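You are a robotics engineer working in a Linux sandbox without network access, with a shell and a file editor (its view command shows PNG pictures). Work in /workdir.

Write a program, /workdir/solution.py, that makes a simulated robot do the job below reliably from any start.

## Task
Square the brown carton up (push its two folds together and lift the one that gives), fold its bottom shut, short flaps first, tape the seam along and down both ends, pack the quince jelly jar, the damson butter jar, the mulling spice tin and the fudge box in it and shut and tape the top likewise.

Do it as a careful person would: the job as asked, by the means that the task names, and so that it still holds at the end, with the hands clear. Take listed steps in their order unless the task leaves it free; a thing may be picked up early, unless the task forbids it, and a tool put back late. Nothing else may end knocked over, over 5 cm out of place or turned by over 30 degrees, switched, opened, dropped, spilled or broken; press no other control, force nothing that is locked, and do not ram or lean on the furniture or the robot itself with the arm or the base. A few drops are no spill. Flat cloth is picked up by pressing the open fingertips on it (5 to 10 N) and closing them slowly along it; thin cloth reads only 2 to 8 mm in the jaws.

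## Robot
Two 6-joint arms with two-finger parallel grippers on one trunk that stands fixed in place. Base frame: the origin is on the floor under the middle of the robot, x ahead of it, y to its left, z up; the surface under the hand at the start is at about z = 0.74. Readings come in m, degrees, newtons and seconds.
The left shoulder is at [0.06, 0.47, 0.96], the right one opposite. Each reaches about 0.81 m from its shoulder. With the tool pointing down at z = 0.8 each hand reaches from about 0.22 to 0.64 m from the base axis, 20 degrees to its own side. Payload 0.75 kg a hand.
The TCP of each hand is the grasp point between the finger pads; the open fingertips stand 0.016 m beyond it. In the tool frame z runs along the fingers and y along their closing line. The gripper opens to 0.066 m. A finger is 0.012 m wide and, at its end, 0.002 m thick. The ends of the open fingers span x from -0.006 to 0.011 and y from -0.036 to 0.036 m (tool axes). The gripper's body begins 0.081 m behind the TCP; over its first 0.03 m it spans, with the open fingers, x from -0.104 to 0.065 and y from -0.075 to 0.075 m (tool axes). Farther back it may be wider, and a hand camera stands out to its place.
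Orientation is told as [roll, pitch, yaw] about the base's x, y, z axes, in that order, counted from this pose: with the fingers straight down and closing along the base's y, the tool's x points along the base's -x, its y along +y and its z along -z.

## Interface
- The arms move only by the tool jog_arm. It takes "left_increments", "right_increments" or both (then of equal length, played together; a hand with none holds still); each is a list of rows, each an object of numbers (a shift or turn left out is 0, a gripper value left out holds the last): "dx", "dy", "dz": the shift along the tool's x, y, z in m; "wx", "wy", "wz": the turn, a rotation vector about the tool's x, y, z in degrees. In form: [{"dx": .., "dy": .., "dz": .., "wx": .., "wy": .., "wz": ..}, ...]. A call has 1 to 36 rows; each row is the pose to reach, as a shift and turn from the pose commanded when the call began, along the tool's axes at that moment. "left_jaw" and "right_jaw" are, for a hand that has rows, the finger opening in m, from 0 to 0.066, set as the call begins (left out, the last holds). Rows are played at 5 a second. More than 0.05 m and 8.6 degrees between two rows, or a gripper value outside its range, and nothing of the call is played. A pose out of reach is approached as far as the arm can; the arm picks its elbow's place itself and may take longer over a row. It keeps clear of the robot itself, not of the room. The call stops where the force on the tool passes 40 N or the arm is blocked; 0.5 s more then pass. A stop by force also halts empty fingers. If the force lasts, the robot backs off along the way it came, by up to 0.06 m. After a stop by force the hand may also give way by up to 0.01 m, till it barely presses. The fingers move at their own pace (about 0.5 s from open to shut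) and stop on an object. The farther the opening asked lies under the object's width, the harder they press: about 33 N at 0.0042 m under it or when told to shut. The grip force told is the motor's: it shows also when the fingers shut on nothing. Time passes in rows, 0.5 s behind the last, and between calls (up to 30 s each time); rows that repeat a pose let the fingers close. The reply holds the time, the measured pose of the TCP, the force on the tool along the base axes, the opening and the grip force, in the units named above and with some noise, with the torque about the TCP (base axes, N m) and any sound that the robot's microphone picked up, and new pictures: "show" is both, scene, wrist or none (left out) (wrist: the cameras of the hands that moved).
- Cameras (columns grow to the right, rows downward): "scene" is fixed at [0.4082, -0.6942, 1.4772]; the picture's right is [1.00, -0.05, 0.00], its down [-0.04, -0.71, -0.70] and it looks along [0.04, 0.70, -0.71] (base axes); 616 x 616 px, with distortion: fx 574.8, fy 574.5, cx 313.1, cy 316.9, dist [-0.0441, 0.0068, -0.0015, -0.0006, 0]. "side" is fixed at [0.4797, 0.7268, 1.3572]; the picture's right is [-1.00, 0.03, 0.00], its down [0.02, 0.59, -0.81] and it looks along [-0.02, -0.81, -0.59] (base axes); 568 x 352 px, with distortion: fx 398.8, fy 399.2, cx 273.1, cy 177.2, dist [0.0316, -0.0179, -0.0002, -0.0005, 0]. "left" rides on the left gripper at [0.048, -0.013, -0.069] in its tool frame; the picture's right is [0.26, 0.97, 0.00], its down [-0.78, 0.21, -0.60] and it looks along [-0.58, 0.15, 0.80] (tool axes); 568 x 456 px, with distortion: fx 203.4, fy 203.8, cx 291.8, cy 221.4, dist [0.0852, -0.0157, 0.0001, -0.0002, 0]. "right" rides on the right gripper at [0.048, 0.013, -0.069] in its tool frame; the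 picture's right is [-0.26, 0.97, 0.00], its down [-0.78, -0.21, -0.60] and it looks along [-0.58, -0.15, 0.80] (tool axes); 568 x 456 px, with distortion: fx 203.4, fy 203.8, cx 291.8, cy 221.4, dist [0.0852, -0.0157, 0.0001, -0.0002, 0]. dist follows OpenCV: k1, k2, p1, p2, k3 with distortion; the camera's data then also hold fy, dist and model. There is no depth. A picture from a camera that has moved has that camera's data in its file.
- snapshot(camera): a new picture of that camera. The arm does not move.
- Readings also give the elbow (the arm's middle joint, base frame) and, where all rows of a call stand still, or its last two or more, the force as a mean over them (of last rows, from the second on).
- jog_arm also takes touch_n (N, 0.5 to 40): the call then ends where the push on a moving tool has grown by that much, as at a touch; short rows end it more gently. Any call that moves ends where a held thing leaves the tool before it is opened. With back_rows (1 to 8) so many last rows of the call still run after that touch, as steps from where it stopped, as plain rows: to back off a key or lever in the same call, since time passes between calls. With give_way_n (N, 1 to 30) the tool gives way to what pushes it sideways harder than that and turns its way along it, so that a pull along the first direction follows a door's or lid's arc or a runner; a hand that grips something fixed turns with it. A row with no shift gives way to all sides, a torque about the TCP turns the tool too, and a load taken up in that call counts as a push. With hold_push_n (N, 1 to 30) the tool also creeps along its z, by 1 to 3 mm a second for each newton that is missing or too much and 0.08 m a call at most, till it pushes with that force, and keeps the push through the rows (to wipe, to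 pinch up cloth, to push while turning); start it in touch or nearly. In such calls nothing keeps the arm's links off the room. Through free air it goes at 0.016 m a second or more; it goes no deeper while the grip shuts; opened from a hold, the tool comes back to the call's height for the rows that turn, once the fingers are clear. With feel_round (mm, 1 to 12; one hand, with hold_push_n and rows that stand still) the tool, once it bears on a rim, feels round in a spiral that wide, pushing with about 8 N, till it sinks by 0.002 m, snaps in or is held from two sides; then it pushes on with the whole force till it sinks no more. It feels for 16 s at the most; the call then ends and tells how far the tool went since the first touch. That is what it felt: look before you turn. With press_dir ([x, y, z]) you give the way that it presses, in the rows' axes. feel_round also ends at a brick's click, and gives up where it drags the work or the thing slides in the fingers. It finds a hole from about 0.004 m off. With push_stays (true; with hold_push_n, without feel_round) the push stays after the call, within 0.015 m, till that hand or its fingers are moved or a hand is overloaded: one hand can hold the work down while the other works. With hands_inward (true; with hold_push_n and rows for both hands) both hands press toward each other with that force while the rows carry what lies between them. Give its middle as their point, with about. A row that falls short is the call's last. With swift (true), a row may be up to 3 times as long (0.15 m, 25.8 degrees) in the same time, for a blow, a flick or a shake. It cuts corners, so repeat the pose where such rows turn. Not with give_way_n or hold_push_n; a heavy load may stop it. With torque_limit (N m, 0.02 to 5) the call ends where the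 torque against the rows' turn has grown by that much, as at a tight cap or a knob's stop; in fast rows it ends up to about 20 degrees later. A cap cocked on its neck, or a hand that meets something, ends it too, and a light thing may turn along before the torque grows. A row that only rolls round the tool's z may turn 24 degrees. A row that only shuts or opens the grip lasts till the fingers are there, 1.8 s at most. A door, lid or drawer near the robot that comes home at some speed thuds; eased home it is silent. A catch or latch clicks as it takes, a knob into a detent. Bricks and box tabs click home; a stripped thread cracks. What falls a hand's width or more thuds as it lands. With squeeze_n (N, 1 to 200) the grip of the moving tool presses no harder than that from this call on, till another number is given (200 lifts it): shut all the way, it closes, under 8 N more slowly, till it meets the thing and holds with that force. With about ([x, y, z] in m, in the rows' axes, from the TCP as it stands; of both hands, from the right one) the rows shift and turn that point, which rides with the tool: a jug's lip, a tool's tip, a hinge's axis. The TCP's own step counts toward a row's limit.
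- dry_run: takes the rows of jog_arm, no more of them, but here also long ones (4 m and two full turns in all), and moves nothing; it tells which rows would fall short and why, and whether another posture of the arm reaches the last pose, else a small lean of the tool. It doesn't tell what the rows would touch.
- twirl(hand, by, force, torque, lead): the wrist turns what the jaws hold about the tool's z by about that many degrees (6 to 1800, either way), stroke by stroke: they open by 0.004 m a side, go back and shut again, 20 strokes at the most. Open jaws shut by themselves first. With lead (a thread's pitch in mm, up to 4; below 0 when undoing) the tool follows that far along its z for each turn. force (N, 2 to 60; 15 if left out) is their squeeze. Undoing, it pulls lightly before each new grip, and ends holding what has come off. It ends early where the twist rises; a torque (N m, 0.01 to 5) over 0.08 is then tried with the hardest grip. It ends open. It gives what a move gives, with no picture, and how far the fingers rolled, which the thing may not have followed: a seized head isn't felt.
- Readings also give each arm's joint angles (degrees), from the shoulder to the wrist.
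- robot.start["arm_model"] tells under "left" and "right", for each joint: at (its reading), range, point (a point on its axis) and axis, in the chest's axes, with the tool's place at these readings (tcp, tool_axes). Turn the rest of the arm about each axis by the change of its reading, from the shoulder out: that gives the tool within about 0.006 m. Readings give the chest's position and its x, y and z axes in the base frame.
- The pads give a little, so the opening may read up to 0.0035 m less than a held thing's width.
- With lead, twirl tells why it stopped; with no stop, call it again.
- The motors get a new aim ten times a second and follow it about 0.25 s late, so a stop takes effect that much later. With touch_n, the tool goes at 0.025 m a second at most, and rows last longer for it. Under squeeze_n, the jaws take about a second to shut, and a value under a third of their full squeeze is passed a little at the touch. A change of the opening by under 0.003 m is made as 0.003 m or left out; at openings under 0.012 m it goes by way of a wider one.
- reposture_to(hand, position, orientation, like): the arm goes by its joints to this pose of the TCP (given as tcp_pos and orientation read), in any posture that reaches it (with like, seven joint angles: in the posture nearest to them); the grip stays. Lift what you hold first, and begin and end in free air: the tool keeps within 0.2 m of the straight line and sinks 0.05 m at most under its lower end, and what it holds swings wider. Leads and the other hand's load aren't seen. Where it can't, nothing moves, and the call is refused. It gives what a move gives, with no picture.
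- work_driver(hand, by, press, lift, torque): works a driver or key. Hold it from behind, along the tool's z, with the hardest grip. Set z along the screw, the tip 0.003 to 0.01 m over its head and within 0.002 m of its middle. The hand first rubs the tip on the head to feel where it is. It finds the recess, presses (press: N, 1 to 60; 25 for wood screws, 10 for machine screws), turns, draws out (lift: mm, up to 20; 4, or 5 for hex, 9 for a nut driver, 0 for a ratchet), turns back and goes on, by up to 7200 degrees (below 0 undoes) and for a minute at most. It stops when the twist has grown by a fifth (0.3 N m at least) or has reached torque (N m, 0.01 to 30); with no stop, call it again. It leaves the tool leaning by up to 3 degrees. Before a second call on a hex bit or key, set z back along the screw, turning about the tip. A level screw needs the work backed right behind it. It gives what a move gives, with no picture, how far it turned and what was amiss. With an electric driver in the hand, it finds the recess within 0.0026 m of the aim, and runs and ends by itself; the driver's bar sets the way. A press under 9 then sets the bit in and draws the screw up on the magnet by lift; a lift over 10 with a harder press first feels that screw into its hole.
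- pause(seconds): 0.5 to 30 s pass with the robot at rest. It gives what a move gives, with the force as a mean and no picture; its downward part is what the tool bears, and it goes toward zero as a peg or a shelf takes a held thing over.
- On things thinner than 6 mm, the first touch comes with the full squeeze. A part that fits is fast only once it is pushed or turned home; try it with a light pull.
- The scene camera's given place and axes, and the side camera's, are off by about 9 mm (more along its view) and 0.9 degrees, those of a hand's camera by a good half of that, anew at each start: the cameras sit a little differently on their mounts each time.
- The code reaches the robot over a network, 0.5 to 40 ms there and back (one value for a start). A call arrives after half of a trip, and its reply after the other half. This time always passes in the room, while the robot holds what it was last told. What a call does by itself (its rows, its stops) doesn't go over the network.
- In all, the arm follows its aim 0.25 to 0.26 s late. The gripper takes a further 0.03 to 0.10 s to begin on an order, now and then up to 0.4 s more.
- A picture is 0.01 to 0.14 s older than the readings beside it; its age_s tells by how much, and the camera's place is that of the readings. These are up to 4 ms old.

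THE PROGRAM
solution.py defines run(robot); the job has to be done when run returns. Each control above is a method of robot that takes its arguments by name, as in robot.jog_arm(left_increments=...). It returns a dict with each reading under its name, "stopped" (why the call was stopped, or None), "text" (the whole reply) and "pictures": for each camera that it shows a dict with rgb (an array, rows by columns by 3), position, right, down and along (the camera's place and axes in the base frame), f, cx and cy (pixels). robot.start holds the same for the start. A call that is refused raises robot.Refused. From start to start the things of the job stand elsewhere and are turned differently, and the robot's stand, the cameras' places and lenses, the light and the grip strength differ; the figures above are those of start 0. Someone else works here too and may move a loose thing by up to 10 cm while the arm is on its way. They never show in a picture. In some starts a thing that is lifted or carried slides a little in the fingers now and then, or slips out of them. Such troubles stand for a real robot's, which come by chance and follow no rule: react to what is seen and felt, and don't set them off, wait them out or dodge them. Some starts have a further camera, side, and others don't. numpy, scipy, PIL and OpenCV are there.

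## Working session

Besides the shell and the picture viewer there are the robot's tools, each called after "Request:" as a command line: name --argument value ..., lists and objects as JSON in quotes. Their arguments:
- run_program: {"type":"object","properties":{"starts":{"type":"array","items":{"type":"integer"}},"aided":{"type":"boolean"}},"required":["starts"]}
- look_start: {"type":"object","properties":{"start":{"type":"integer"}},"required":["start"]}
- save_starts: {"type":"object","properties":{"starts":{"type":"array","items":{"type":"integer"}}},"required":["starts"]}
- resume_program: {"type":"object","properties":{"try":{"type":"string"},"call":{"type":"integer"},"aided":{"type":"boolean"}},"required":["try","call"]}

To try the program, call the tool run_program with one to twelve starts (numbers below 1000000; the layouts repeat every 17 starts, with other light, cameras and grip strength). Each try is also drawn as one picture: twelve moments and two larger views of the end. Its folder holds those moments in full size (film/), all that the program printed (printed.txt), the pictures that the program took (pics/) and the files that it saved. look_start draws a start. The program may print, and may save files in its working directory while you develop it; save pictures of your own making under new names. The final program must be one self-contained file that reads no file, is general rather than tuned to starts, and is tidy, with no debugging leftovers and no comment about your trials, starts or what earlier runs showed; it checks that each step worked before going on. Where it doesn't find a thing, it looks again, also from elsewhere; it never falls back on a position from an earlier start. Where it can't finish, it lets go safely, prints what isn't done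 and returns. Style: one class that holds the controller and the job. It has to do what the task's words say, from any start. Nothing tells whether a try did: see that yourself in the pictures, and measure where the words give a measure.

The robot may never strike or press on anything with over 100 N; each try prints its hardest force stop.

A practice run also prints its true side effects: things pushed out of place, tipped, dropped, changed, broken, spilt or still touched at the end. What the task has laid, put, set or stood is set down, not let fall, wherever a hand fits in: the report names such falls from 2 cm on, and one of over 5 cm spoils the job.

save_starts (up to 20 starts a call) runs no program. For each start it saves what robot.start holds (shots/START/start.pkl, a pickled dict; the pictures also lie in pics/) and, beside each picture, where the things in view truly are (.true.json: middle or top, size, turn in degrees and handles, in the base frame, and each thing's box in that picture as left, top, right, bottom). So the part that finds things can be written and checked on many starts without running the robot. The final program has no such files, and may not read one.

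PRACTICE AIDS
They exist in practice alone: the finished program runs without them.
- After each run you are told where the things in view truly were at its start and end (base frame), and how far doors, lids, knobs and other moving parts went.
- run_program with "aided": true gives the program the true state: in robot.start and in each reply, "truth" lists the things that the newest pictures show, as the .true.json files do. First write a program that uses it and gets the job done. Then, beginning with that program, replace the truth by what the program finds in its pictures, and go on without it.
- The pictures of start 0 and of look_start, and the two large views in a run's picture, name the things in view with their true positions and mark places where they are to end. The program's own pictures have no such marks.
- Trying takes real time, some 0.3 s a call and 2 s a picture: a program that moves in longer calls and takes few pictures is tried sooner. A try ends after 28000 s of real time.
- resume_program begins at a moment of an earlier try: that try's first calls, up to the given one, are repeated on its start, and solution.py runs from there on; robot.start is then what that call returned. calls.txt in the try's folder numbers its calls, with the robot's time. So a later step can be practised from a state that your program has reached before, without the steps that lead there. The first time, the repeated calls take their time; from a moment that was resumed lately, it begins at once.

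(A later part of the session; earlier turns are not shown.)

```bash
cd /workdir/src; sed -n 1,420p d_job.py
```

```text
    # ---------------------------------------------------------------- places on the carton

    def flat(self, along, across, height):
        """A point by the lying carton: along its tube and to the left of the panel that lies on the table."""
        return vec(*self.centre, 0) + rot_z(self.turn) @ vec(along, across, height)

    @property
    def opening(self):
        """The angle by which the lying carton's side walls have risen."""
        return 90 + self.skew if self.skew > -80 else 2

    def at(self, a, b, h):
        return vec(*self.centre, self.rim) + rot_z(self.turn) @ vec(a, b, h)

    def on_flap(self, side, angle, radius, along=0.0):
        """A point on the outside of a flap that is folded in by the angle."""
        hinge, drop = (0.108, 0.004) if side in (FAR, NEAR) else (0.0735, 0.0)
        return self.at(*rot_z(90 * side) @ vec(hinge - radius * sin(angle) + 0.002 * cos(angle), along,
                                               radius * cos(angle) + 0.002 * sin(angle) - drop))

    def lookout(self, hand):
        """A pose clear of the work from which the hand's camera sees the standing carton."""
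        side = 1 if hand == 'left' else -1
        axes = aim(-55 * side, 42)
        return vec(*self.centre, self.rim) - 0.27 * axes[:, 2], axes

    # ---------------------------------------------------------------- the job

    def retry(self, action, recover, tries=3):
        """Runs an action; after trouble it recovers and begins again."""
        for _ in range(tries - 1):
            try:
                return action()
            except RuntimeError as trouble:
                print('Trying again, as', trouble)
                recover()
        return action()

    def back_off(self, *hands):
        for hand in hands:
            self.release(hand, OPEN, squeeze_n=200)
        self.move(**{hand: raised(self.pose(hand), 0.08) for hand in hands})

    def survey(self):
        first = [self.view_of(name, self.robot.start['pictures'][name]) for name in self.cameras]
        self.move(left=(vec(0.34, 0.14, 1.04), aim(0, 14)), right=(vec(0.34, -0.4, 1.04), aim(0, 14)), swing=True)
        for hand in HANDS:
            self.repose(hand, self.goal[hand])
        second = self.shoot(*CAMERAS)
        for hand in HANDS:
            self.calibrate_mount([view for view in first + second if view['name'] == hand])
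        self.centre = vec(0.42, -0.14)
        if not (self.see_carton(0.015, 4, 0.5, first, search=True) and self.see_carton(0.004, 1, 0.5, second, still=True)):
            self.find_carton(shift=0.02, shear=0.5)
        self.move(left=(self.flat(-0.06, 0.32, 1.02), aim(0, 18)), right=(self.flat(-0.02, -0.38, 1.02), aim(0, 20)))
        self.look_twice(lambda: self.see_goods([view for view in first + second if view['name'] != 'right']), 'goods')
        self.look_twice(lambda: self.see_gun(self.flat(0.05, -0.39, 0)[:2], 0.2), 'tape gun')
        ahead = self.centre[0]
        self.bottom_place = vec(max(0.36, ahead - 0.085), -0.108), -22
        self.turning_x = max(0.335, ahead - 0.1)
        self.top_place = vec(max(0.385, ahead - 0.08), -0.13), -31

    def room_to_goods(self):
        return min((place - self.centre) @ rot_z(self.turn)[:2, 1] for place, _ in self.goods.values()) - 0.113

    def centre_carton(self):
        """Drags the flat carton to where both hands have room beside it."""
        least = 0.15 + 0.263 - (self.centre - self.gun[0][:2]) @ rot_z(self.turn)[:2, 1]
        most = self.room_to_goods() - 0.2
        way = vec(np.clip(0.42 - self.centre[0], -0.05, 0.025),
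                  np.clip(-0.14 - self.centre[1], least, most) if least < most else (least + most) / 2, 0)
        if np.linalg.norm(way) < 0.015:
            return
        point, axes = self.flat(0, -0.075, TABLE + 0.012), aim(self.turn + 90, 15)
        self.move(right=(point + vec(0, 0, 0.08), axes), right_jaw=OPEN, swing=True)
        self.move(right=(point + vec(0, 0, 0.014), axes))
        self.feel({'right': vec(0, 0, -0.004)}, 10)
        self.move(right=[raised(self.goal['right'], -0.003),
                         (self.goal['right'][0] + way * (1.1 + 0.008 / np.linalg.norm(way)) - vec(0, 0, 0.003), axes)], step=0.01)
        self.move(right=(self.goal['right'][0] + vec(0, -0.1, 0.2), axes))
        self.centre = self.centre + way[:2]
        self.find_carton(shear=0.5)

    def square_up(self):
        self.centre_carton()
        for attempt, heights in enumerate(((0.0015, 0.001), (0.0003, 0.002), (0.003, 0.0), (0.001, -0.001), (0.002, 0.003))):
            if self.push_folds(*heights):
                self.raise_walls()
            self.move(left=raised(self.goal['left'], 0.1), right=raised(self.goal['right'], 0.1))
            self.move(left=(self.flat(-0.06, 0.15, 1.04), aim(self.turn - 60, 30)), swing=True,
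                      right=(self.flat(-0.1, -0.22, 1.04), aim(self.turn + 50, 30)))
            self.find_carton(shift=0.015, shear=8)
            if self.opening > (55 if attempt < 2 else 40):
                return
        raise RuntimeError('the carton does not open')

    def push_folds(self, left_height, right_height):
        """Pokes both folds at the height of their creases and lifts the right one; tells whether it gave."""
        _, inward, up = rot_z(self.turn).T
        left_axes, right_axes = aim(self.turn - 85, 35, -90), aim(self.turn + 90, 29)

        def beside(height):
            return {'left': (self.flat(-0.025, 0.126, TABLE + height), left_axes),
                    'right': (self.flat(-0.025, -0.131 - 2 * HALF_WIDE * cos(self.opening), TABLE + height + 0.005), right_axes)}

        self.move(**beside(0.08), left_jaw=0.0, right_jaw=0.0, swing=True)
        self.find_carton(shift=0.004, turn=1.5, shear=0.5 if self.opening < 8 else 2)
        self.move(**beside(0.016))
        if not self.feel({hand: -0.004 * up for hand in HANDS}, 14):
            raise RuntimeError('the table is not where it was seen')
        left, right = (self.pose(hand)[0] for hand in HANDS)
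        right = right + right_height * up + max(0, 2 * HALF_WIDE * sin(self.opening) - 0.01) * up
        self.move(left=(left + left_height * up, left_axes), right=(right, right_axes))
        self.move(left=(left + left_height * up - 0.018 * inward, left_axes), right=(right + 0.012 * inward, right_axes), step=0.01)
        for _ in range(12):
            self.move(right=(self.goal['right'][0] + 0.006 * inward, right_axes))
            press = -self.lag('right') @ inward
            slid = (self.pose('right')[0] - right) @ inward > 0.03 + press
            if slid or press > (0.022 if self.opening < 8 else 0.005) or np.linalg.norm(self.reading['right_wrist_force']) > 30:
                break
        if slid:
            self.move(right=(self.goal['right'][0] - 0.03 * inward, right_axes))
            return False
        if self.opening >= 8:
            return True
        start, span = self.goal['right'][0], np.linalg.norm(self.pose('left')[0] - self.pose('right')[0])
        arc = [(start + 0.35 * (sin(angle) * up + (1 - cos(angle)) * inward), right_axes) for angle in sweep(0, 12, 1)]
        self.move(right=arc)
        if np.linalg.norm(self.pose('left')[0] - self.pose('right')[0]) < span - 0.007:
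            return True
        self.move(right=arc[::-2] + [(start - 0.04 * inward, right_axes)])
        self.move(left=(left + 0.005 * up, left_axes))
        return False

    def raise_walls(self):
        """Swings the right fold over the left hand's fingertips, bending the creases past square."""
        turn, along, (_, inward, up) = self.turn, rot_z(self.turn)[:2, 0], rot_z(self.turn).T
        stop, fold = self.goal['left'][0], self.pose('right')[0] - 0.006 * self.pose('right')[1][:, 0]
        start = np.degrees(np.arcsin((fold[2] - self.pose('left')[0][2]) / (2 * HALF_WIDE)))
        hinge = fold + 0.152 * (cos(start) * inward - sin(start) * up)
        away = np.clip(0.24 - self.room_to_goods(), 0, 0.07)

        def shift(angle):
            return -away * np.clip((angle - 70) / 12, 0, 1) * inward

        def right_pose(angle):
            """The fingers lean over the rising fold and cover it like a roof, so that it cannot ride up."""
            axes = aim(turn + 90, np.interp(angle, (30, 50, 78, 105, 125), (29, 22, -14, -14, 8)))
            radius, depth = np.interp(angle, (30, 50, 72, 88), (0.144, 0.147, 0.147, 0.15)), np.interp(angle, (72, 88), (0, 0.01))
            corner = hinge + shift(angle) + radius * (sin(angle) * up - cos(angle) * inward)
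            return corner + axes @ vec(0.006 + 0.3 * depth, 0, depth), axes

        def left_pose(angle):
            height = np.interp(angle, (30, 60, 75, 90, 105, 135), (0, 0.003, 0.02, 0.045, 0.05, 0.045))
            out = np.interp(angle, (30, 60), (0, 0.005)) - height * cos(angle) / sin(angle)
            return (stop + shift(angle) + height * up + out * inward,
                    aim(turn - 85, np.interp(angle, (75, 100), (35, 62)), np.interp(angle, (70, 86), (-90, 0))))

        for angles in (sweep(start, 70, 4)[1:], sweep(70, 86, 1.05)[1:], sweep(86, 116, 3.5)[1:]):
            self.move(right=[right_pose(angle) for angle in angles], left=[left_pose(angle) for angle in angles])
        for angle in (121, 125, 129, 133, 137):
            self.move(right=right_pose(angle), left=left_pose(angle))
            if self.lag('right') @ (up - inward) > 0.009:
                break
        angles = sweep(angle - 10, 60)
        back = [(right_pose(angle)[0] + shift(90) - shift(angle), right_pose(125)[1]) for angle in angles]
        self.move(right=back + [(back[-1][0] - 0.04 * inward, back[-1][1])], left=[left_pose(max(angle, 110)) for angle in angles])
        self.centre, self.skew = (hinge + shift(90) + HALF_LONG * inward)[:2] + (self.centre - hinge[:2]) @ along * along, -25

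    def stand_up(self):
        """Pinches the upper wall, stands the tube bottom up and shears it square."""
        def roof(along, tilt, height=0.0):
            return (self.flat(along, -2 * HALF_WIDE * cos(self.opening) + 0.01,
                              TABLE + 0.005 + 2 * HALF_WIDE * sin(self.opening) + height), aim(self.turn, tilt, -90))

        self.move(right=roof(-0.15, 50, 0.1), right_jaw=OPEN, swing=True)
        self.find_carton(shift=0.004, turn=1.5, shear=2)
        self.move(right=[roof(-0.145, 56, 0.012), roof(-0.1, 60, 0.012)], step=0.02)
        self.centre[0] = max(self.centre[0], 0.375)
        self.move(right=[roof(-0.06, 70, 0.012), roof(-0.033, 85, 0.008)], step=0.016)
        self.take('right', 'carton', 0.001, 0.008)
        self.move(right=raised(self.goal['right'], 0.98 - self.goal['right'][0][2]))
        pitched = self.turn + 90
        self.centre, self.turn = self.bottom_place
        self.rim = RIM_UPSIDE_DOWN

        def hanging(azimuth, height):
            return self.at(0, 0, height) + rot_z(azimuth) @ vec(0, -HALF_WIDE, 0), aim(azimuth, 0)

        self.move(right=[(vec(0.45, -0.17, 0.99), aim(pitched, 0)), hanging(pitched + 25, 0.05), hanging(180 + self.turn, 0.028)],
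                  left=[(self.at(-0.2, 0.14, 0.15), aim(self.turn - 15, 35)), (self.at(-0.22, -0.01, 0.13), aim(self.turn, 50))],
                  swing=True)
        self.move(right=hanging(180 + self.turn, -0.003), step=0.006, squeeze_n=6)
        self.feel({'right': vec(0, 0, -0.005)}, 10)
        self.move(right=raised(self.pose('right'), -0.004), squeeze_n=200)
        self.skew = -self.skew
        self.centre = self.at(-HALF_WIDE * sin(self.skew), HALF_WIDE * (1 - cos(self.skew)), 0)[:2]
        self.find_carton(shear=7)
        self.shear_square()
        self.release('right', 0.05)
        axes = aim(180 + self.turn, 0)
        self.move(right=[(self.at(0, 0.07, 0.04), lean(self.turn + 90, 8, axes)),
                         (self.at(0, 0.06, 0.1), lean(self.turn + 90, 18, axes)),
                         (self.at(0.02, 0, 0.14), lean(self.turn + 90, 15, aim(self.turn + 130, 0)))])

    def shear_square(self):
        """Pushes the near flap's end while the right hand holds the left wall, a little past square."""
        for depth in (-0.092, -0.078):
            axes = aim(self.turn, 50)
            self.centre = self.at(HALF_WIDE * sin(self.skew), HALF_WIDE * (cos(self.skew) - 1), 0)[:2]
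            self.move(left=[(self.at(-0.2, -0.035, 0.07), axes), (self.at(-0.19, -0.035, 0.015), axes),
                            (self.at(-0.15, -0.035, 0.015), axes)], left_jaw=0.0)
            self.move(left=(self.at(depth, -0.035, 0.015), axes), step=0.012)
            self.move(left=(self.at(-0.135, -0.035, 0.015), axes), step=0.006)
            self.move(left=[(self.at(-0.16, -0.035, 0.015), axes), (self.at(-0.19, -0.02, 0.08), axes)], left_jaw=0.04)
            self.skew = 5
            self.expect(NEAR, 0, 5)
            self.find_carton(shift=0.008, shear=6)
            if self.skew < 9:
                return

    def shut_flaps(self):
        self.retry(self.trap_short_flaps, self.free_short_flaps)
        self.fold_right_flap()
        self.hold_seam()

    def trap_short_flaps(self):
        """Folds the short flaps and then the left one far enough to keep them down."""
        self.find_carton(shift=0.008, shear=5)
        self.fold_short_flaps()
        for first, last in ((self.meet_left_flap(), 40), (46, 72)):
            self.move(left=[self.on_left_flap(angle) for angle in sweep(first, last, 6)])
            if np.linalg.norm(self.lag('left')) > (0.018 if last == 40 else 0.03):
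                raise RuntimeError('a short flap is in the way')
        for side, angle, doubt in ((FAR, 80, 10), (NEAR, 80, 10), (LEFT, 64, 8)):
            self.expect(side, angle, doubt)

    def free_short_flaps(self):
        """Turns the left flap back out of the short flaps' way, and takes both hands off."""
        if self.held['left']:
            self.move(left=[self.pinch(angle) for angle in sweep(20, -25, 8)])
            self.release('left', 0.04)
            self.move(left=[self.pinch(-15, 0.06), self.pinch(-10, 0.085, 0.03)])
        self.move(**self.both(lambda hand: raised(self.pose(hand), 0.11 if hand == 'right' else 0.05)))
        for side, angle in ((FAR, 45), (NEAR, 45), (LEFT, -5)):
            self.expect(side, angle, 20)

    def fold_short_flaps(self):
        """Folds the far flap, which braces the tube, then the near one, and leaves the right hand's open fingers on both."""
        upright, left_axes = aim(self.turn, 0, -90), aim(self.turn, 50)

        def far(angle):
            """The sloping back of a finger bears on the flap's edge, which hardly pushes the carton."""
            axes = aim(self.turn, np.interp(angle, (65, 104), (40, 0)), -90)
            depth = np.interp(angle, (0, 55, 65), (0.035, 0.022, 0))
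            edge = self.on_flap(FAR, angle, np.interp(angle, (55, 65), (FLAP, 0.052)))
            return edge + axes @ vec(0, -0.036 - 0.466 * depth, depth), axes

        def near(angle):
            return self.on_flap(NEAR, angle, np.interp(angle, (60, 100), (0.054, 0.045))), left_axes

        start = min(self.flaps[FAR], 40) - 12
        self.move(right=raised(far(start), 0.04), right_jaw=OPEN, left=(self.at(-0.19, 0.03, 0.06), left_axes), left_jaw=0.04,
                  swing=True)
        self.find_carton(shift=0.004, turn=2)
        self.move(right=[far(angle) for angle in sweep(start, 104, 7)] + [(self.at(0.0785, 0, -0.021), upright)],
                  left=(self.at(-0.135, 0, -0.01), left_axes), step=0.02)
        self.move(left=[near(angle) for angle in sweep(min(self.flaps[NEAR], 40) - 20, 103)], step=0.02)
        self.move(right=[(self.at(*place), upright) for place in ((0.086, 0, 0), (0.086, 0, 0.07))])
        self.expect(FAR, 50, 12)
        self.expect(NEAR, 100, 6)
        self.see_carton(shear=4)
        upright = aim(self.turn, 0, -90)
        self.move(right=(self.at(0.04, -0.012, 0.062), upright))
        self.move(right=[(self.at(*place), upright) for place in ((0.019, -0.015, 0.034), (0.005, -0.02, 0.005), (0.002, -0.028, -0.025))],
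                  step=0.012)
        self.move(left=(self.at(-0.17, 0, 0.06), left_axes))
        self.expect(FAR, 100, 8)

    def pinch(self, angle, back=0.0, height=0.0):
        """The left hand's pose on the near end of the left flap."""
        return (self.on_flap(LEFT, angle, 0.054, 0.08 + back) + vec(0, 0, height),
                from_rotvec(rot_z(self.turn)[:, 0] * angle) @ aim(self.turn, 80))

    def push(self, hand, angle):
        """A hand's pose on the outside of the long flap on its side; it comes from below one that hangs out."""
        side = 1 if hand == 'left' else -1
        axes = aim(-80, 70) if hand == 'left' else aim(max(self.turn + 90, 68), 55)
        if angle < -30:
            return self.at(-0.04, side * np.interp(angle, (-60, -30), (0.17, 0.105)), np.interp(angle, (-60, -30), (0, 0.03))), axes
        return self.on_flap(LEFT if side > 0 else RIGHT, angle, np.interp(angle, (-30, 30, 90), (0.05, 0.056, 0.046)), 0.05 if side > 0 else -0.04), axes

    def on_left_flap(self, angle):
        return self.pinch(angle, 0, -0.005) if self.held['left'] else self.push('left', angle)

    def meet_left_flap(self):
        """The empty carton's flap is pinched, as a push would shove the carton away; gives the angle to go on from."""
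        if self.rim == RIM_UPRIGHT:
            start = max(self.flaps[LEFT] - 30, -60)
            self.move(left=[(self.at(-0.12, 0.16, 0.11), aim(-60, 45)), raised(self.push('left', start), 0.08)], left_jaw=0.02, swing=True)
            self.see_carton(0.005, 2)
            return start
        self.move(left=self.pinch(self.flaps[LEFT], 0.085, 0.01), left_jaw=0.05, swing=True)
        self.see_carton(0.008, 4)
        self.move(left=[self.pinch(self.flaps[LEFT], 0.06), self.pinch(self.flaps[LEFT])])
        self.take('left', 'left flap', 0.001, 0.008)
        return self.flaps[LEFT]

    def fold_right_flap(self):
        """Pushes it over while the left hand holds the left one, and then holds it near the far end."""
        start = max(self.flaps[RIGHT] - 30, -60)
        point, axes = self.push('right', start)
        self.move(right=(self.at(0.0, -0.035, 0.11), lean(self.turn + 90, 15, aim(self.turn, 0, -90))))
        self.move(right=[(self.at(-0.02, -0.15, 0.11), aim(max(self.turn + 90, 72), 35)),
                         (point + rot_z(self.turn) @ vec(0, -0.02, 0), axes)])
        self.see_carton(0.008, 4)
        self.move(right=[self.push('right', angle) for angle in sweep(start, 95)])
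        self.move(right=[(self.at(0.045, -0.032, -0.004), axes), (self.at(0.045, -0.032, -0.012), axes)], right_jaw=0.03)

    def hold_seam(self):
        """Presses both long flaps down with the left hand's open fingers, one on each."""
        axes = aim(self.turn, 50)

        def push(angle):
            finger = self.on_flap(LEFT, angle, np.interp(angle, (50, 90), (0.055, 0.04)), 0.02)
            return finger - rot_z(self.turn) @ vec(0, 0.034, 0), axes

        if self.held['left']:
            self.held['left'] = None
            self.move(left=self.pinch(55), left_jaw=0.014, hold=1)
            self.move(left=[self.pinch(45, 0.07), self.pinch(30, 0.09, 0.05)])
        else:
            self.move(left=[self.push('left', 40), raised(self.push('left', 0), 0.06)])
        self.move(left=(self.at(-0.13, 0.03, 0.11), axes), left_jaw=OPEN, swing=True)
        for side, angle, doubt in ((FAR, 92, 3), (NEAR, 92, 3), (LEFT, 30, 15), (RIGHT, 90, 3)):
            self.expect(side, angle, doubt)
        self.see_carton(0.008, 4)
        start = self.flaps[LEFT] - 15
        self.move(left=[raised(push(start), 0.04)] + [push(angle) for angle in sweep(start, 90)]
                  + [(self.at(-0.02, 0, -0.035), axes)], step=0.02)
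        self.move(right=(self.at(0.05, -0.07, 0.07), self.goal['right'][1]))
        self.move(right=self.lookout('right'), swing=True)
        self.check_shut()

    def check_shut(self):
        """Looks for a long flap that stands open, and then measures the shut carton."""
        views = self.shoot(*CAMERAS)
        self.flaps[:], self.flap_doubt[:] = 91, (1, 25, 1, 25)
        self.see_carton(0.008, 4, 2, views, search=True)
        if min(self.flaps[LEFT], self.flaps[RIGHT]) < 60:
            raise RuntimeError('a long flap stands open')
        self.flaps[:], self.flap_doubt[:] = 91, 1

    # ---------------------------------------------------------------- taping

    def gun_grip(self, droop, height=0.0):
        """The right hand's pose on the gun at its resting place, the handle lifted so that the head droops."""
        middle, yaw = self.gun
        head = vec(0.15, 0, -0.025)
        point = middle + rot_z(yaw) @ (head + rot_y(droop) @ (GUN_GRIP - head))
        return point + vec(0, 0, height - TCP_TO_TIP), aim(yaw, 0, 180)

    def gun_pose(self, a, h, tilt, b=0.0):
        """The right hand's pose for the roller's middle at a, b, h, the handle tilted toward the near end."""
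        gun = rot_z(self.turn) @ rot_y(-tilt) @ np.array([[0, 1, 0], [0, 0, -1], [-1, 0, 0]])
        middle, seated = gun_in_hand(self.gun_seat)
        axes = gun @ seated.T
        return self.at(a, b - self.gun_drift, h) - gun @ GUN_ROLLER - axes @ middle, axes

    def roller(self):
        """The roller's a, b and h."""
        (point, axes), (middle, seated) = self.pose('right'), gun_in_hand(self.gun_seat)
        return (point + axes @ (middle + seated @ GUN_ROLLER) - self.at(0, 0, 0)) @ rot_z(self.turn)

    def find_gun(self):
        self.look_twice(lambda: self.see_gun(self.gun[0][:2], 0.13), 'tape gun')

    def over_gun(self):
        point, axes = self.gun_grip(0, 0.16)
        return point + rot_z(self.gun[1]) @ vec(0.025, 0, 0), lean(self.gun[1], 8, axes)

    def suit_gun_to_wrist(self):
        """The wrist has a dead sector; there the jaws turn the gun by a few degrees as they shut."""
        middle, yaw = self.gun
        grip = middle + rot_z(yaw) @ GUN_GRIP
        toward = np.degrees(np.arctan2(grip[1] - SHOULDER['right'][1], grip[0] - SHOULDER['right'][0]))
        if abs(yaw - toward) < 10:
            yaw = toward + (10 if yaw - toward > -3 else -10)
        self.gun = grip - rot_z(yaw) @ GUN_GRIP, yaw

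    def take_gun(self):
        self.suit_gun_to_wrist()
        self.move(right=self.over_gun(), right_jaw=OPEN, swing=True)
        self.find_gun()
        self.suit_gun_to_wrist()
        self.move(right=self.gun_grip(0, 0.07), swing=True)
        self.move(right=[self.gun_grip(0, 0.04), self.gun_grip(0)], step=0.018)
        self.take('right', 'tape gun', 0.015, 0.035, hold=4, squeeze_n=10)
        self.move(right=[self.gun_grip(droop) for droop in sweep(4, GUN_DROOP, 4)])
        self.grip('right', 0.0, squeeze_n=200)
        self.gun_lifted = True
        self.move(right=self.gun_grip(GUN_DROOP, 0.07))
        self.see_gun_in_hand()

    def put_gun_back(self):
        self.move(right=self.gun_grip(GUN_DROOP, 0.09), swing=True)
        self.gun_lifted = False
        self.move(right=[self.gun_grip(GUN_DROOP, 0.02)] + [self.gun_grip(droop) for droop in sweep(GUN_DROOP, 0, 5)],
                  step=0.02)
        self.release('right', OPEN)
        self.move(right=[self.gun_grip(0, 0.07), self.over_gun()], swing=True)
        self.find_gun()

    def fetch_gun(self):
        self.retry(self.take_gun, lambda: self.back_off('right'))
        self.gun_drift = -0.003
        self.move(right=[self.gun_pose(0.13, 0.06, 14, -0.14), self.gun_pose(0.143, 0.045, 14)], swing=True)
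        self.see_gun_in_hand()
        self.move(right=self.gun_pose(0.143, 0.045, 14))
```

```bash
cd /workdir/src; sed -n 420,660p d_job.py; cat x_tape.py
```

```text
        self.move(right=self.gun_pose(0.143, 0.045, 14))

    def lay_tape(self):
        """One stroke up the far wall, along the seam and down the near wall, where the blade cuts it."""
        gun = self.gun_pose
        self.move(right=gun(0.143, -0.055, 14), step=0.02)
        self.move(right=gun(0.097, -0.055, 14), step=0.01)
        self.move(right=[gun(0.097, -0.005, 12), gun(0.1, 0.012, 10), gun(0.095, 0.014, 10), gun(0.085, 0, 10),
                         gun(0.05, -0.004, 10)], step=0.008)
        self.see_gun_in_hand()
        self.gun_drift += np.clip(self.roller()[1], -0.01, 0.01)
        axes = aim(self.turn - 70, 55)
        self.move(left=(self.at(-0.04, 0, 0.05), aim(self.turn, 50)))
        self.move(left=[(self.at(-0.08, 0.07, 0.06), aim(self.turn - 30, 30)), (self.at(0, 0.06, 0.04), axes)], swing=True)
        self.move(left=[(self.at(0, 0.052, 0.004), axes), (self.at(-0.003, 0.063, -0.028), axes)], left_jaw=0.04, step=0.018)
        self.move(right=gun(-0.02, -0.008, 10), step=0.012)
        self.move(right=gun(-0.1, -0.008, 12), step=0.012)
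        press = self.lag('right')[2]
        for a in np.arange(-0.112, -0.16, -0.008):
            self.move(right=gun(a, -0.008, 14))
            if self.lag('right')[2] < press - 0.005:
                break
        for pose in (gun(-0.122, -0.009, 30), gun(-0.106, -0.008, 48), gun(-0.101, -0.012, 66), gun(-0.101, -0.03, 67), gun(-0.101, -0.05, 67)):
            self.move(right=pose, step=0.006)
        self.move(right=gun(-0.103, -0.055, 52))
        self.move(right=gun(-0.112, -0.06, 42))
        self.move(right=gun(-0.16, -0.04, 35), step=0.012)
        self.move(right=[gun(-0.16, 0.07, 35), gun(-0.02, 0.08, 15, -0.17)],
                  left=[raised(self.goal['left'], 0.09), self.lookout('left')])
        self.check_shut()

    # ---------------------------------------------------------------- turning over and packing

    def clamp(self, hand, gap, h, pitch, spin, roll=0.0):
        """The pose of a hand at a long wall, `gap` off it, rolled about the line between the hands."""
        side = 1 if hand == 'left' else -1
        axes = from_rotvec(rot_z(self.turn)[:, 1] * roll) @ aim(self.turn - 90 * side, 90 - pitch, spin)
        return self.at(0, side * (0.0785 + gap), h), axes

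    def both(self, poses_of):
        return {hand: poses_of(hand) for hand in HANDS}

    def squeeze(self, lag):
        """Steps the hands toward each other till they are held off by the lag; gives their goals' gap to the walls."""
        across = rot_z(self.turn)[:, 1]
        for _ in range(10):
            self.move(left=(self.goal['left'][0] - 0.004 * across, self.goal['left'][1]),
                      right=(self.goal['right'][0] + 0.004 * across, self.goal['right'][1]))
            held_off = (self.lag('left') - self.lag('right')) @ across
            if held_off > lag or (held_off > lag / 2 and -across @ self.reading['right_wrist_force'] > 11):
                return (self.goal['left'][0] - self.goal['right'][0]) @ across / 2 - 0.0785
        raise RuntimeError('the carton is not between the hands')

    def carry(self, place, turn, poses_of, parts):
        """Moves the carton between the hands to a place; poses_of(hand, part of the way) tells how they hold it."""
        centre, start, poses = self.centre, self.turn, {hand: [] for hand in HANDS}
        for part in np.linspace(0, 1, parts + 1)[1:]:
            self.centre, self.turn = centre + (place - centre) * part, start + (turn - start) * part
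            for hand in HANDS:
                poses[hand].append(poses_of(hand, part))
        self.move(**poses)

    def turn_over(self):
        self.move(right=self.lookout('right'), swing=True)
        self.find_carton(shear=1.5)
        self.slide_to_lane()
        self.roll_over()
        self.move(left=(self.at(0, 0.25, 0.16), aim(-90, 35)), swing=True)

    def slide_to_lane(self):
        """Slides the carton to where level hands keep clear of the goods and the gun, and turns it straight."""
        self.move(**self.both(lambda hand: self.clamp(hand, 0.05, 0.04, 45, 180)), left_jaw=OPEN, right_jaw=OPEN, swing=True)
        self.find_carton(shift=0.004, turn=2, shear=1)
        self.move(**self.both(lambda hand: [self.clamp(hand, gap, -0.045, 40, 180) for gap in (0.03, 0.008)]))
        gap = self.squeeze(0.006)
        least, most = self.gun[0][1] + 0.33, self.nearest_goods() - 0.34
        lane = np.clip(self.centre[1], least, most) if least < most else (least + most) / 2
        self.carry(self.centre, 0, lambda hand, part: self.clamp(hand, gap, -0.045, 40, 180), 5)
        lane = max(lane, 0.22 - np.sqrt(0.585 ** 2 - (self.centre[0] - SHOULDER['left'][0]) ** 2))
        self.carry(vec(self.centre[0], lane), 0, lambda hand, part: self.clamp(hand, gap, -0.045, 40 - 15 * part ** 2, 180), 8)
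        self.move(**self.both(lambda hand: self.clamp(hand, 0.014, -0.045, 25, 180)))

    def roll_over(self):
        """Only the pads grip card, so the hands lie almost level while they clamp the carton and roll it."""
        def pose(hand, h, pitch, roll=0.0):
            return self.clamp(hand, gap, h, pitch, 180, 6 - roll)

        self.see_carton(shear=1)
        gap, h = 0.007, -0.055
        self.move(**self.both(lambda hand: pose(hand, h, 10)), left_jaw=0.04, right_jaw=0.04)
        gap = self.squeeze(0.016)
        top, low = 0.94 - self.rim, TABLE + 0.003 - h - self.rim
        self.carry(vec(self.turning_x, self.centre[1]), 0,
                   lambda hand, part: pose(hand, h + (top - h) * part ** 0.6, 10 - 5 * part), 8)
        self.carry(self.centre, 0, lambda hand, part: pose(hand, top, 5 - 10 * part, 180 * part), 32)
        self.carry(self.centre, 0, lambda hand, part: pose(hand, top + (low - top) * part, -5 - 9 * part, 180), 12)
        self.rim, gap = RIM_UPRIGHT, 0.004
        self.move(**self.both(lambda hand: pose(hand, -0.035, -25, 180)), step=0.008)
        self.move(**self.both(lambda hand: [self.clamp(hand, 0.035, -0.02, 40, 0), self.clamp(hand, 0.08, 0.1, 50, 0)]),
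                  left_jaw=OPEN, right_jaw=OPEN)
        self.flaps[:], self.flap_doubt[:], self.skew = 0, 3, -self.skew
        self.find_carton()

    def spread_flaps(self):
        """Bends both long flaps outward at once, to make room for the hand."""
        def inside(hand, angle, height=0.0):
            side = 1 if hand == 'left' else -1
            axes = lean(self.turn - 90 * side, np.interp(angle, (0, 60), (24, 4)), aim(self.turn, 0))
            return self.on_flap(LEFT if side > 0 else RIGHT, -angle, 0.052) + vec(0, 0, height) + 0.033 * side * axes[:, 1], axes

        self.shift_sideways(-0.142, 1)
        self.move(**self.both(lambda hand: inside(hand, -15, 0.06)), left_jaw=OPEN, right_jaw=OPEN, swing=True)
        self.find_carton(shift=0.004, turn=2, shear=1)
        self.move(**self.both(lambda hand: [inside(hand, -15, 0.06), inside(hand, -15)]
                              + [inside(hand, angle) for angle in sweep(0, 112, 8)]))
        self.move(**self.both(lambda hand: [inside(hand, 80), inside(hand, 50, 0.02), inside(hand, 40, 0.09)]))
        self.move(left=(self.at(0, 0.22, 0.2), aim(-90, 25)), right=self.clamp('right', 0.1, 0.12, 45, 0), swing=True)
        for side in (LEFT, RIGHT):
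            self.expect(side, -55, 12)
        self.find_carton(shear=1)
        self.flap_doubt[:] = 2

    def shift_sideways(self, least, most):
        """Pushes the upright carton left, or hooks it right, with the right hand's open fingers at its right wall."""
        if least <= self.centre[1] <= most:
            return
        pushing = self.centre[1] < least
        way_in = ((0.1, 0.02, 35), (0.075, -0.02, 30), (0.012, -0.045, 27)) if pushing else ((-0.03, 0.06, 70), (-0.03, -0.022, 75))
        self.move(right=[self.clamp('right', *pose, 0) for pose in way_in], right_jaw=OPEN)
        self.turn, self.centre = 0, vec(self.centre[0], least + 0.008 if pushing else most - 0.008)
        self.move(right=self.clamp('right', 0 if pushing else -0.004, *way_in[-1][1:], 0), step=0.014)
        self.move(right=[self.clamp('right', *pose, 0) for pose in way_in[::-1] + ((0.1, 0.12, 45),)])
        self.find_carton(shear=1)

    def nearest_goods(self):
        return min(place[1] for place, _ in self.goods.values())

    def grasp_pose(self, name, azimuth, tilt, height=0.0):
        return vec(*self.goods[name][0], BOARD + GOODS[name][1] - GRIP_DEPTH[name] + height), aim(azimuth, tilt)

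    def pick(self, name, tilt):
        azimuth = self.choose_azimuth(name, tilt)
        self.shift_sideways(-1, self.goods[name][0][1] - 0.21)
        self.move(left=self.grasp_pose(name, azimuth, tilt, 0.13), left_jaw=OPEN, swing=True)
        self.look_twice(lambda: self.see_good(name), name)
        self.move(left=self.grasp_pose(name, azimuth, tilt, 0.06))
        self.look_twice(lambda: self.see_good(name), name)
        self.move(left=[self.grasp_pose(name, azimuth, tilt, 0.04), self.grasp_pose(name, azimuth, tilt)], step=0.015)
        self.take('left', name, 0.036, 0.06, hold=4, squeeze_n=12 if name == 'fudge box' else 200)
        self.move(left=self.grasp_pose(name, azimuth, tilt, 0.2 - GOODS[name][1]))

    def choose_azimuth(self, name, tilt):
        place, yaw = self.goods[name]
        toward = np.degrees(np.arctan2(*(place - SHOULDER['left'][:2])[::-1]))
        others = [other[0] - place for key, other in self.goods.items() if key != name]
        if name == 'fudge box':
            options = [yaw - 90, yaw + 90]
        elif others:
            nearest = min(others, key=np.linalg.norm)
            options = np.degrees(np.arctan2(nearest[1], nearest[0])) + np.arange(45, 360, 90)
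        else:
            options = [toward]
        return min(options, key=lambda azimuth: abs((azimuth - toward + 180) % 360 - 180))

    def place(self, name, a, b, azimuth, tilt, tip=0.0):
        def pose(a, b, lift):
            axes = lean(self.turn, tip * np.clip((0.14 - lift) / 0.05, 0, 1), aim(self.turn + azimuth, tilt))
            height = FLOOR - self.rim + GOODS[name][1] - GRIP_DEPTH[name] + 0.026 * sin(tip) + lift
            return self.at(a, b, height), lean(self.turn - 90, np.interp(lift, (0.02, 0.1), (0, 10)), axes)

        lane = SHOULDER['left'][1] - np.sqrt(0.595 ** 2 - (self.centre[0] - 0.06) ** 2)
        self.shift_sideways(lane - 0.008, lane + 0.012)
        self.move(left=pose(0, 0.14, 0.165), swing=True)
        self.find_carton(shift=0.005, turn=2, shear=1)
        self.move(left=[pose(a * 0.3, 0.06, 0.145), pose(a * 0.6, b * 0.4 + 0.01, 0.105), pose(a, b, 0.05)], step=0.02)
        self.move(left=pose(a, b, 0.004), step=0.012)
        self.release('left', 0.063)
        self.move(left=[pose(a, b, 0.05), pose(a * 0.6, b * 0.4 + 0.01, 0.105), pose(a * 0.3, 0.06, 0.145), pose(0, 0.14, 0.165)])
        self.find_carton(shift=0.005, turn=2, shear=1)
        del self.goods[name]

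    def pack_fudge(self):
        self.retry(lambda: self.pick('fudge box', 11), lambda: self.back_off('left'))
        self.place('fudge box', 0.055, -0.018, -90, 11, 22)

    def pack_tin(self):
        self.retry(lambda: self.pick('spice tin', 15), lambda: self.back_off('left'))
        self.place('spice tin', -0.005, -0.035, -90, 15)

    def pack_quince(self):
        self.retry(lambda: self.pick('quince jar', 3), lambda: self.back_off('left'))
        self.place('quince jar', -0.005, 0.032, -90, 3)

    def pack_damson(self):
        self.retry(lambda: self.pick('damson jar', 10), lambda: self.back_off('left'))
        self.place('damson jar', -0.066, 0.0, -180, 10)

    def after_tow(self, way):
        """The carton's centre and turn after its far right corner has been pulled along a straight way."""
        corner, turn = vec(0.106, -0.071, 0), self.turn
        for _ in range(10):
            turn += np.degrees(np.cross(rot_z(turn) @ corner, way / 10)[2] / 0.023)
        return (self.at(*corner) + way - rot_z(turn) @ corner)[:2], turn

    def miss_of_top_place(self, place):
        (centre, turn), (best_centre, best_turn) = place, self.top_place
        return np.linalg.norm(np.r_[(centre - best_centre) / vec(0.01, 0.02), (turn - best_turn) / 3])

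    def slide_to_top_place(self):
        """Tows the carton by the inside of its far right corner to where its top can be taped; it turns as it trails."""
        def corner(inset, h):
            return self.at(0.102 - inset, inset - 0.068, h), aim(self.turn + 20, 18, -20)

        self.move(right=corner(0.025, 0.09), right_jaw=0.0, left=(self.at(-0.03, 0.22, 0.18), aim(-70, 35)), swing=True)
        self.find_carton(shift=0.005, turn=2, shear=1)
        self.move(right=[corner(0.02, 0.04), corner(0.015, -0.025), corner(0, -0.025)])
        self.centre, self.turn = min((self.after_tow(vec(x, y, 0)) for x in np.arange(-0.04, 0.08, 0.005)
                                      for y in np.arange(-0.2, -0.05, 0.005)), key=self.miss_of_top_place)
        self.move(right=corner(-0.004, -0.025), step=0.012)
        self.move(right=[corner(0.015, -0.025), corner(0.025, 0.1)])
        self.find_carton(shift=0.015, turn=8, shear=1)

    def finish(self):
        self.move(right=self.lookout('right'), swing=True)
        self.check_shut()

    def steps(self):
        taping = [('fetch the tape gun', self.fetch_gun), ('lay the tape', self.lay_tape), ('put the gun back', self.put_gun_back)]
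        return [('find the things', self.survey), ('square the carton up', self.square_up),
                ('stand it bottom up', self.stand_up), ('fold the bottom shut', self.shut_flaps), *taping,
                ('turn it over', self.turn_over),
                ('spread the top flaps', self.spread_flaps), ('pack the fudge box', self.pack_fudge),
                ('pack the tin', self.pack_tin), ('pack the quince jar', self.pack_quince),
                ('pack the damson jar', self.pack_damson), ('slide the carton', self.slide_to_top_place),
                ('fold the top shut', self.shut_flaps), *taping, ('finish', self.finish)]


def variant(n):
    os.makedirs('/workdir/dev/var', exist_ok=True)
    for k in range(999):
        try: os.mkdir(f'/workdir/dev/var/{k}'); return k % n
        except FileExistsError: pass
        except OSError: return int.from_bytes(os.urandom(2), 'big') % n


class Exp(Watched):
    def lay_tape(self):
        V = [(67, -0.088), (67, -0.074), (76, -0.095), (76, -0.082), (84, -0.095), (84, -0.084)]
        tilt, depth = V[variant(len(V))]; self.say('VARIANT', tilt, depth)
        gun = self.gun_pose
        self.move(right=gun(0.143, -0.072, 12), step=0.02)
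        self.move(right=gun(0.097, -0.072, 10), step=0.01)
        for p in (gun(0.097, -0.05, 11), gun(0.097, -0.03, 12), gun(0.097, -0.005, 12)): self.move(right=p, step=0.008)
        self.move(right=[gun(0.1, 0.012, 10), gun(0.095, 0.014, 10), gun(0.085, 0, 10), gun(0.05, -0.004, 10)], step=0.008)
        self.see_gun_in_hand()
        self.gun_drift += np.clip(self.roller()[1], -0.01, 0.01)
        axes = aim(self.turn - 70, 55)
        self.move(left=(self.at(-0.04, 0, 0.05), aim(self.turn, 50)))
        self.move(left=[(self.at(-0.08, 0.07, 0.06), aim(self.turn - 30, 30)), (self.at(0, 0.06, 0.04), axes)], swing=True)
        self.move(left=[(self.at(0, 0.052, 0.004), axes), (self.at(-0.003, 0.063, -0.028), axes)], left_jaw=0.04, step=0.018)
        self.move(right=gun(-0.02, -0.008, 10), step=0.012)
        self.move(right=gun(-0.1, -0.008, 12), step=0.012)
        press = self.lag('right')[2]
        for a in np.arange(-0.112, -0.16, -0.008):
            self.move(right=gun(a, -0.008, 14))
            if self.lag('right')[2] < press - 0.005:
                break
        for pose in (gun(-0.122, -0.005, 30), gun(-0.108, 0.002, 48), gun(-0.103, 0.006, tilt)):
            self.move(right=pose, step=0.006)

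        def down(tilt, depth):
            self.say('  DOWN', tilt, depth)
            for h in (0.005, -0.01, -0.025, -0.04, -0.055): self.move(right=gun(depth, h, tilt), step=0.006)

        def off(tilt):
            self.move(right=gun(-0.14, -0.05, tilt))
            self.move(right=gun(-0.17, -0.03, tilt))
            self.move(right=gun(-0.17, 0.02, tilt))
            self.move(right=gun(-0.17, 0.07, 45))
        down(tilt, depth); off(tilt)
        self.move(right=[gun(-0.16, 0.07, 35), gun(-0.02, 0.08, 15, -0.17)], left=raised(self.goal['left'], 0.09))
        self.move(left=(self.at(-0.22, 0.03, 0.04), aim(self.turn - 15, 12)), left_jaw=OPEN, swing=True)
        self.see_carton()
        self.move(left=[(self.at(-0.08, 0.09, 0.08), aim(self.turn - 30, 30)), (self.at(0, 0.06, 0.04), axes)], swing=True)
        self.move(left=[(self.at(0, 0.052, 0.004), axes), (self.at(-0.003, 0.063, -0.028), axes)], left_jaw=0.04, step=0.018)
        self.move(right=[gun(-0.16, 0.07, 35)])
        for tilt, depth in ((76, -0.104), (76, -0.088), (67, -0.095), (67, -0.08), (58, -0.098), (58, -0.085), (48, -0.09)):
            self.move(right=gun(-0.125, 0.005, tilt))
            down(tilt, depth); off(tilt)


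def run(robot):
    Exp(robot).work()
```

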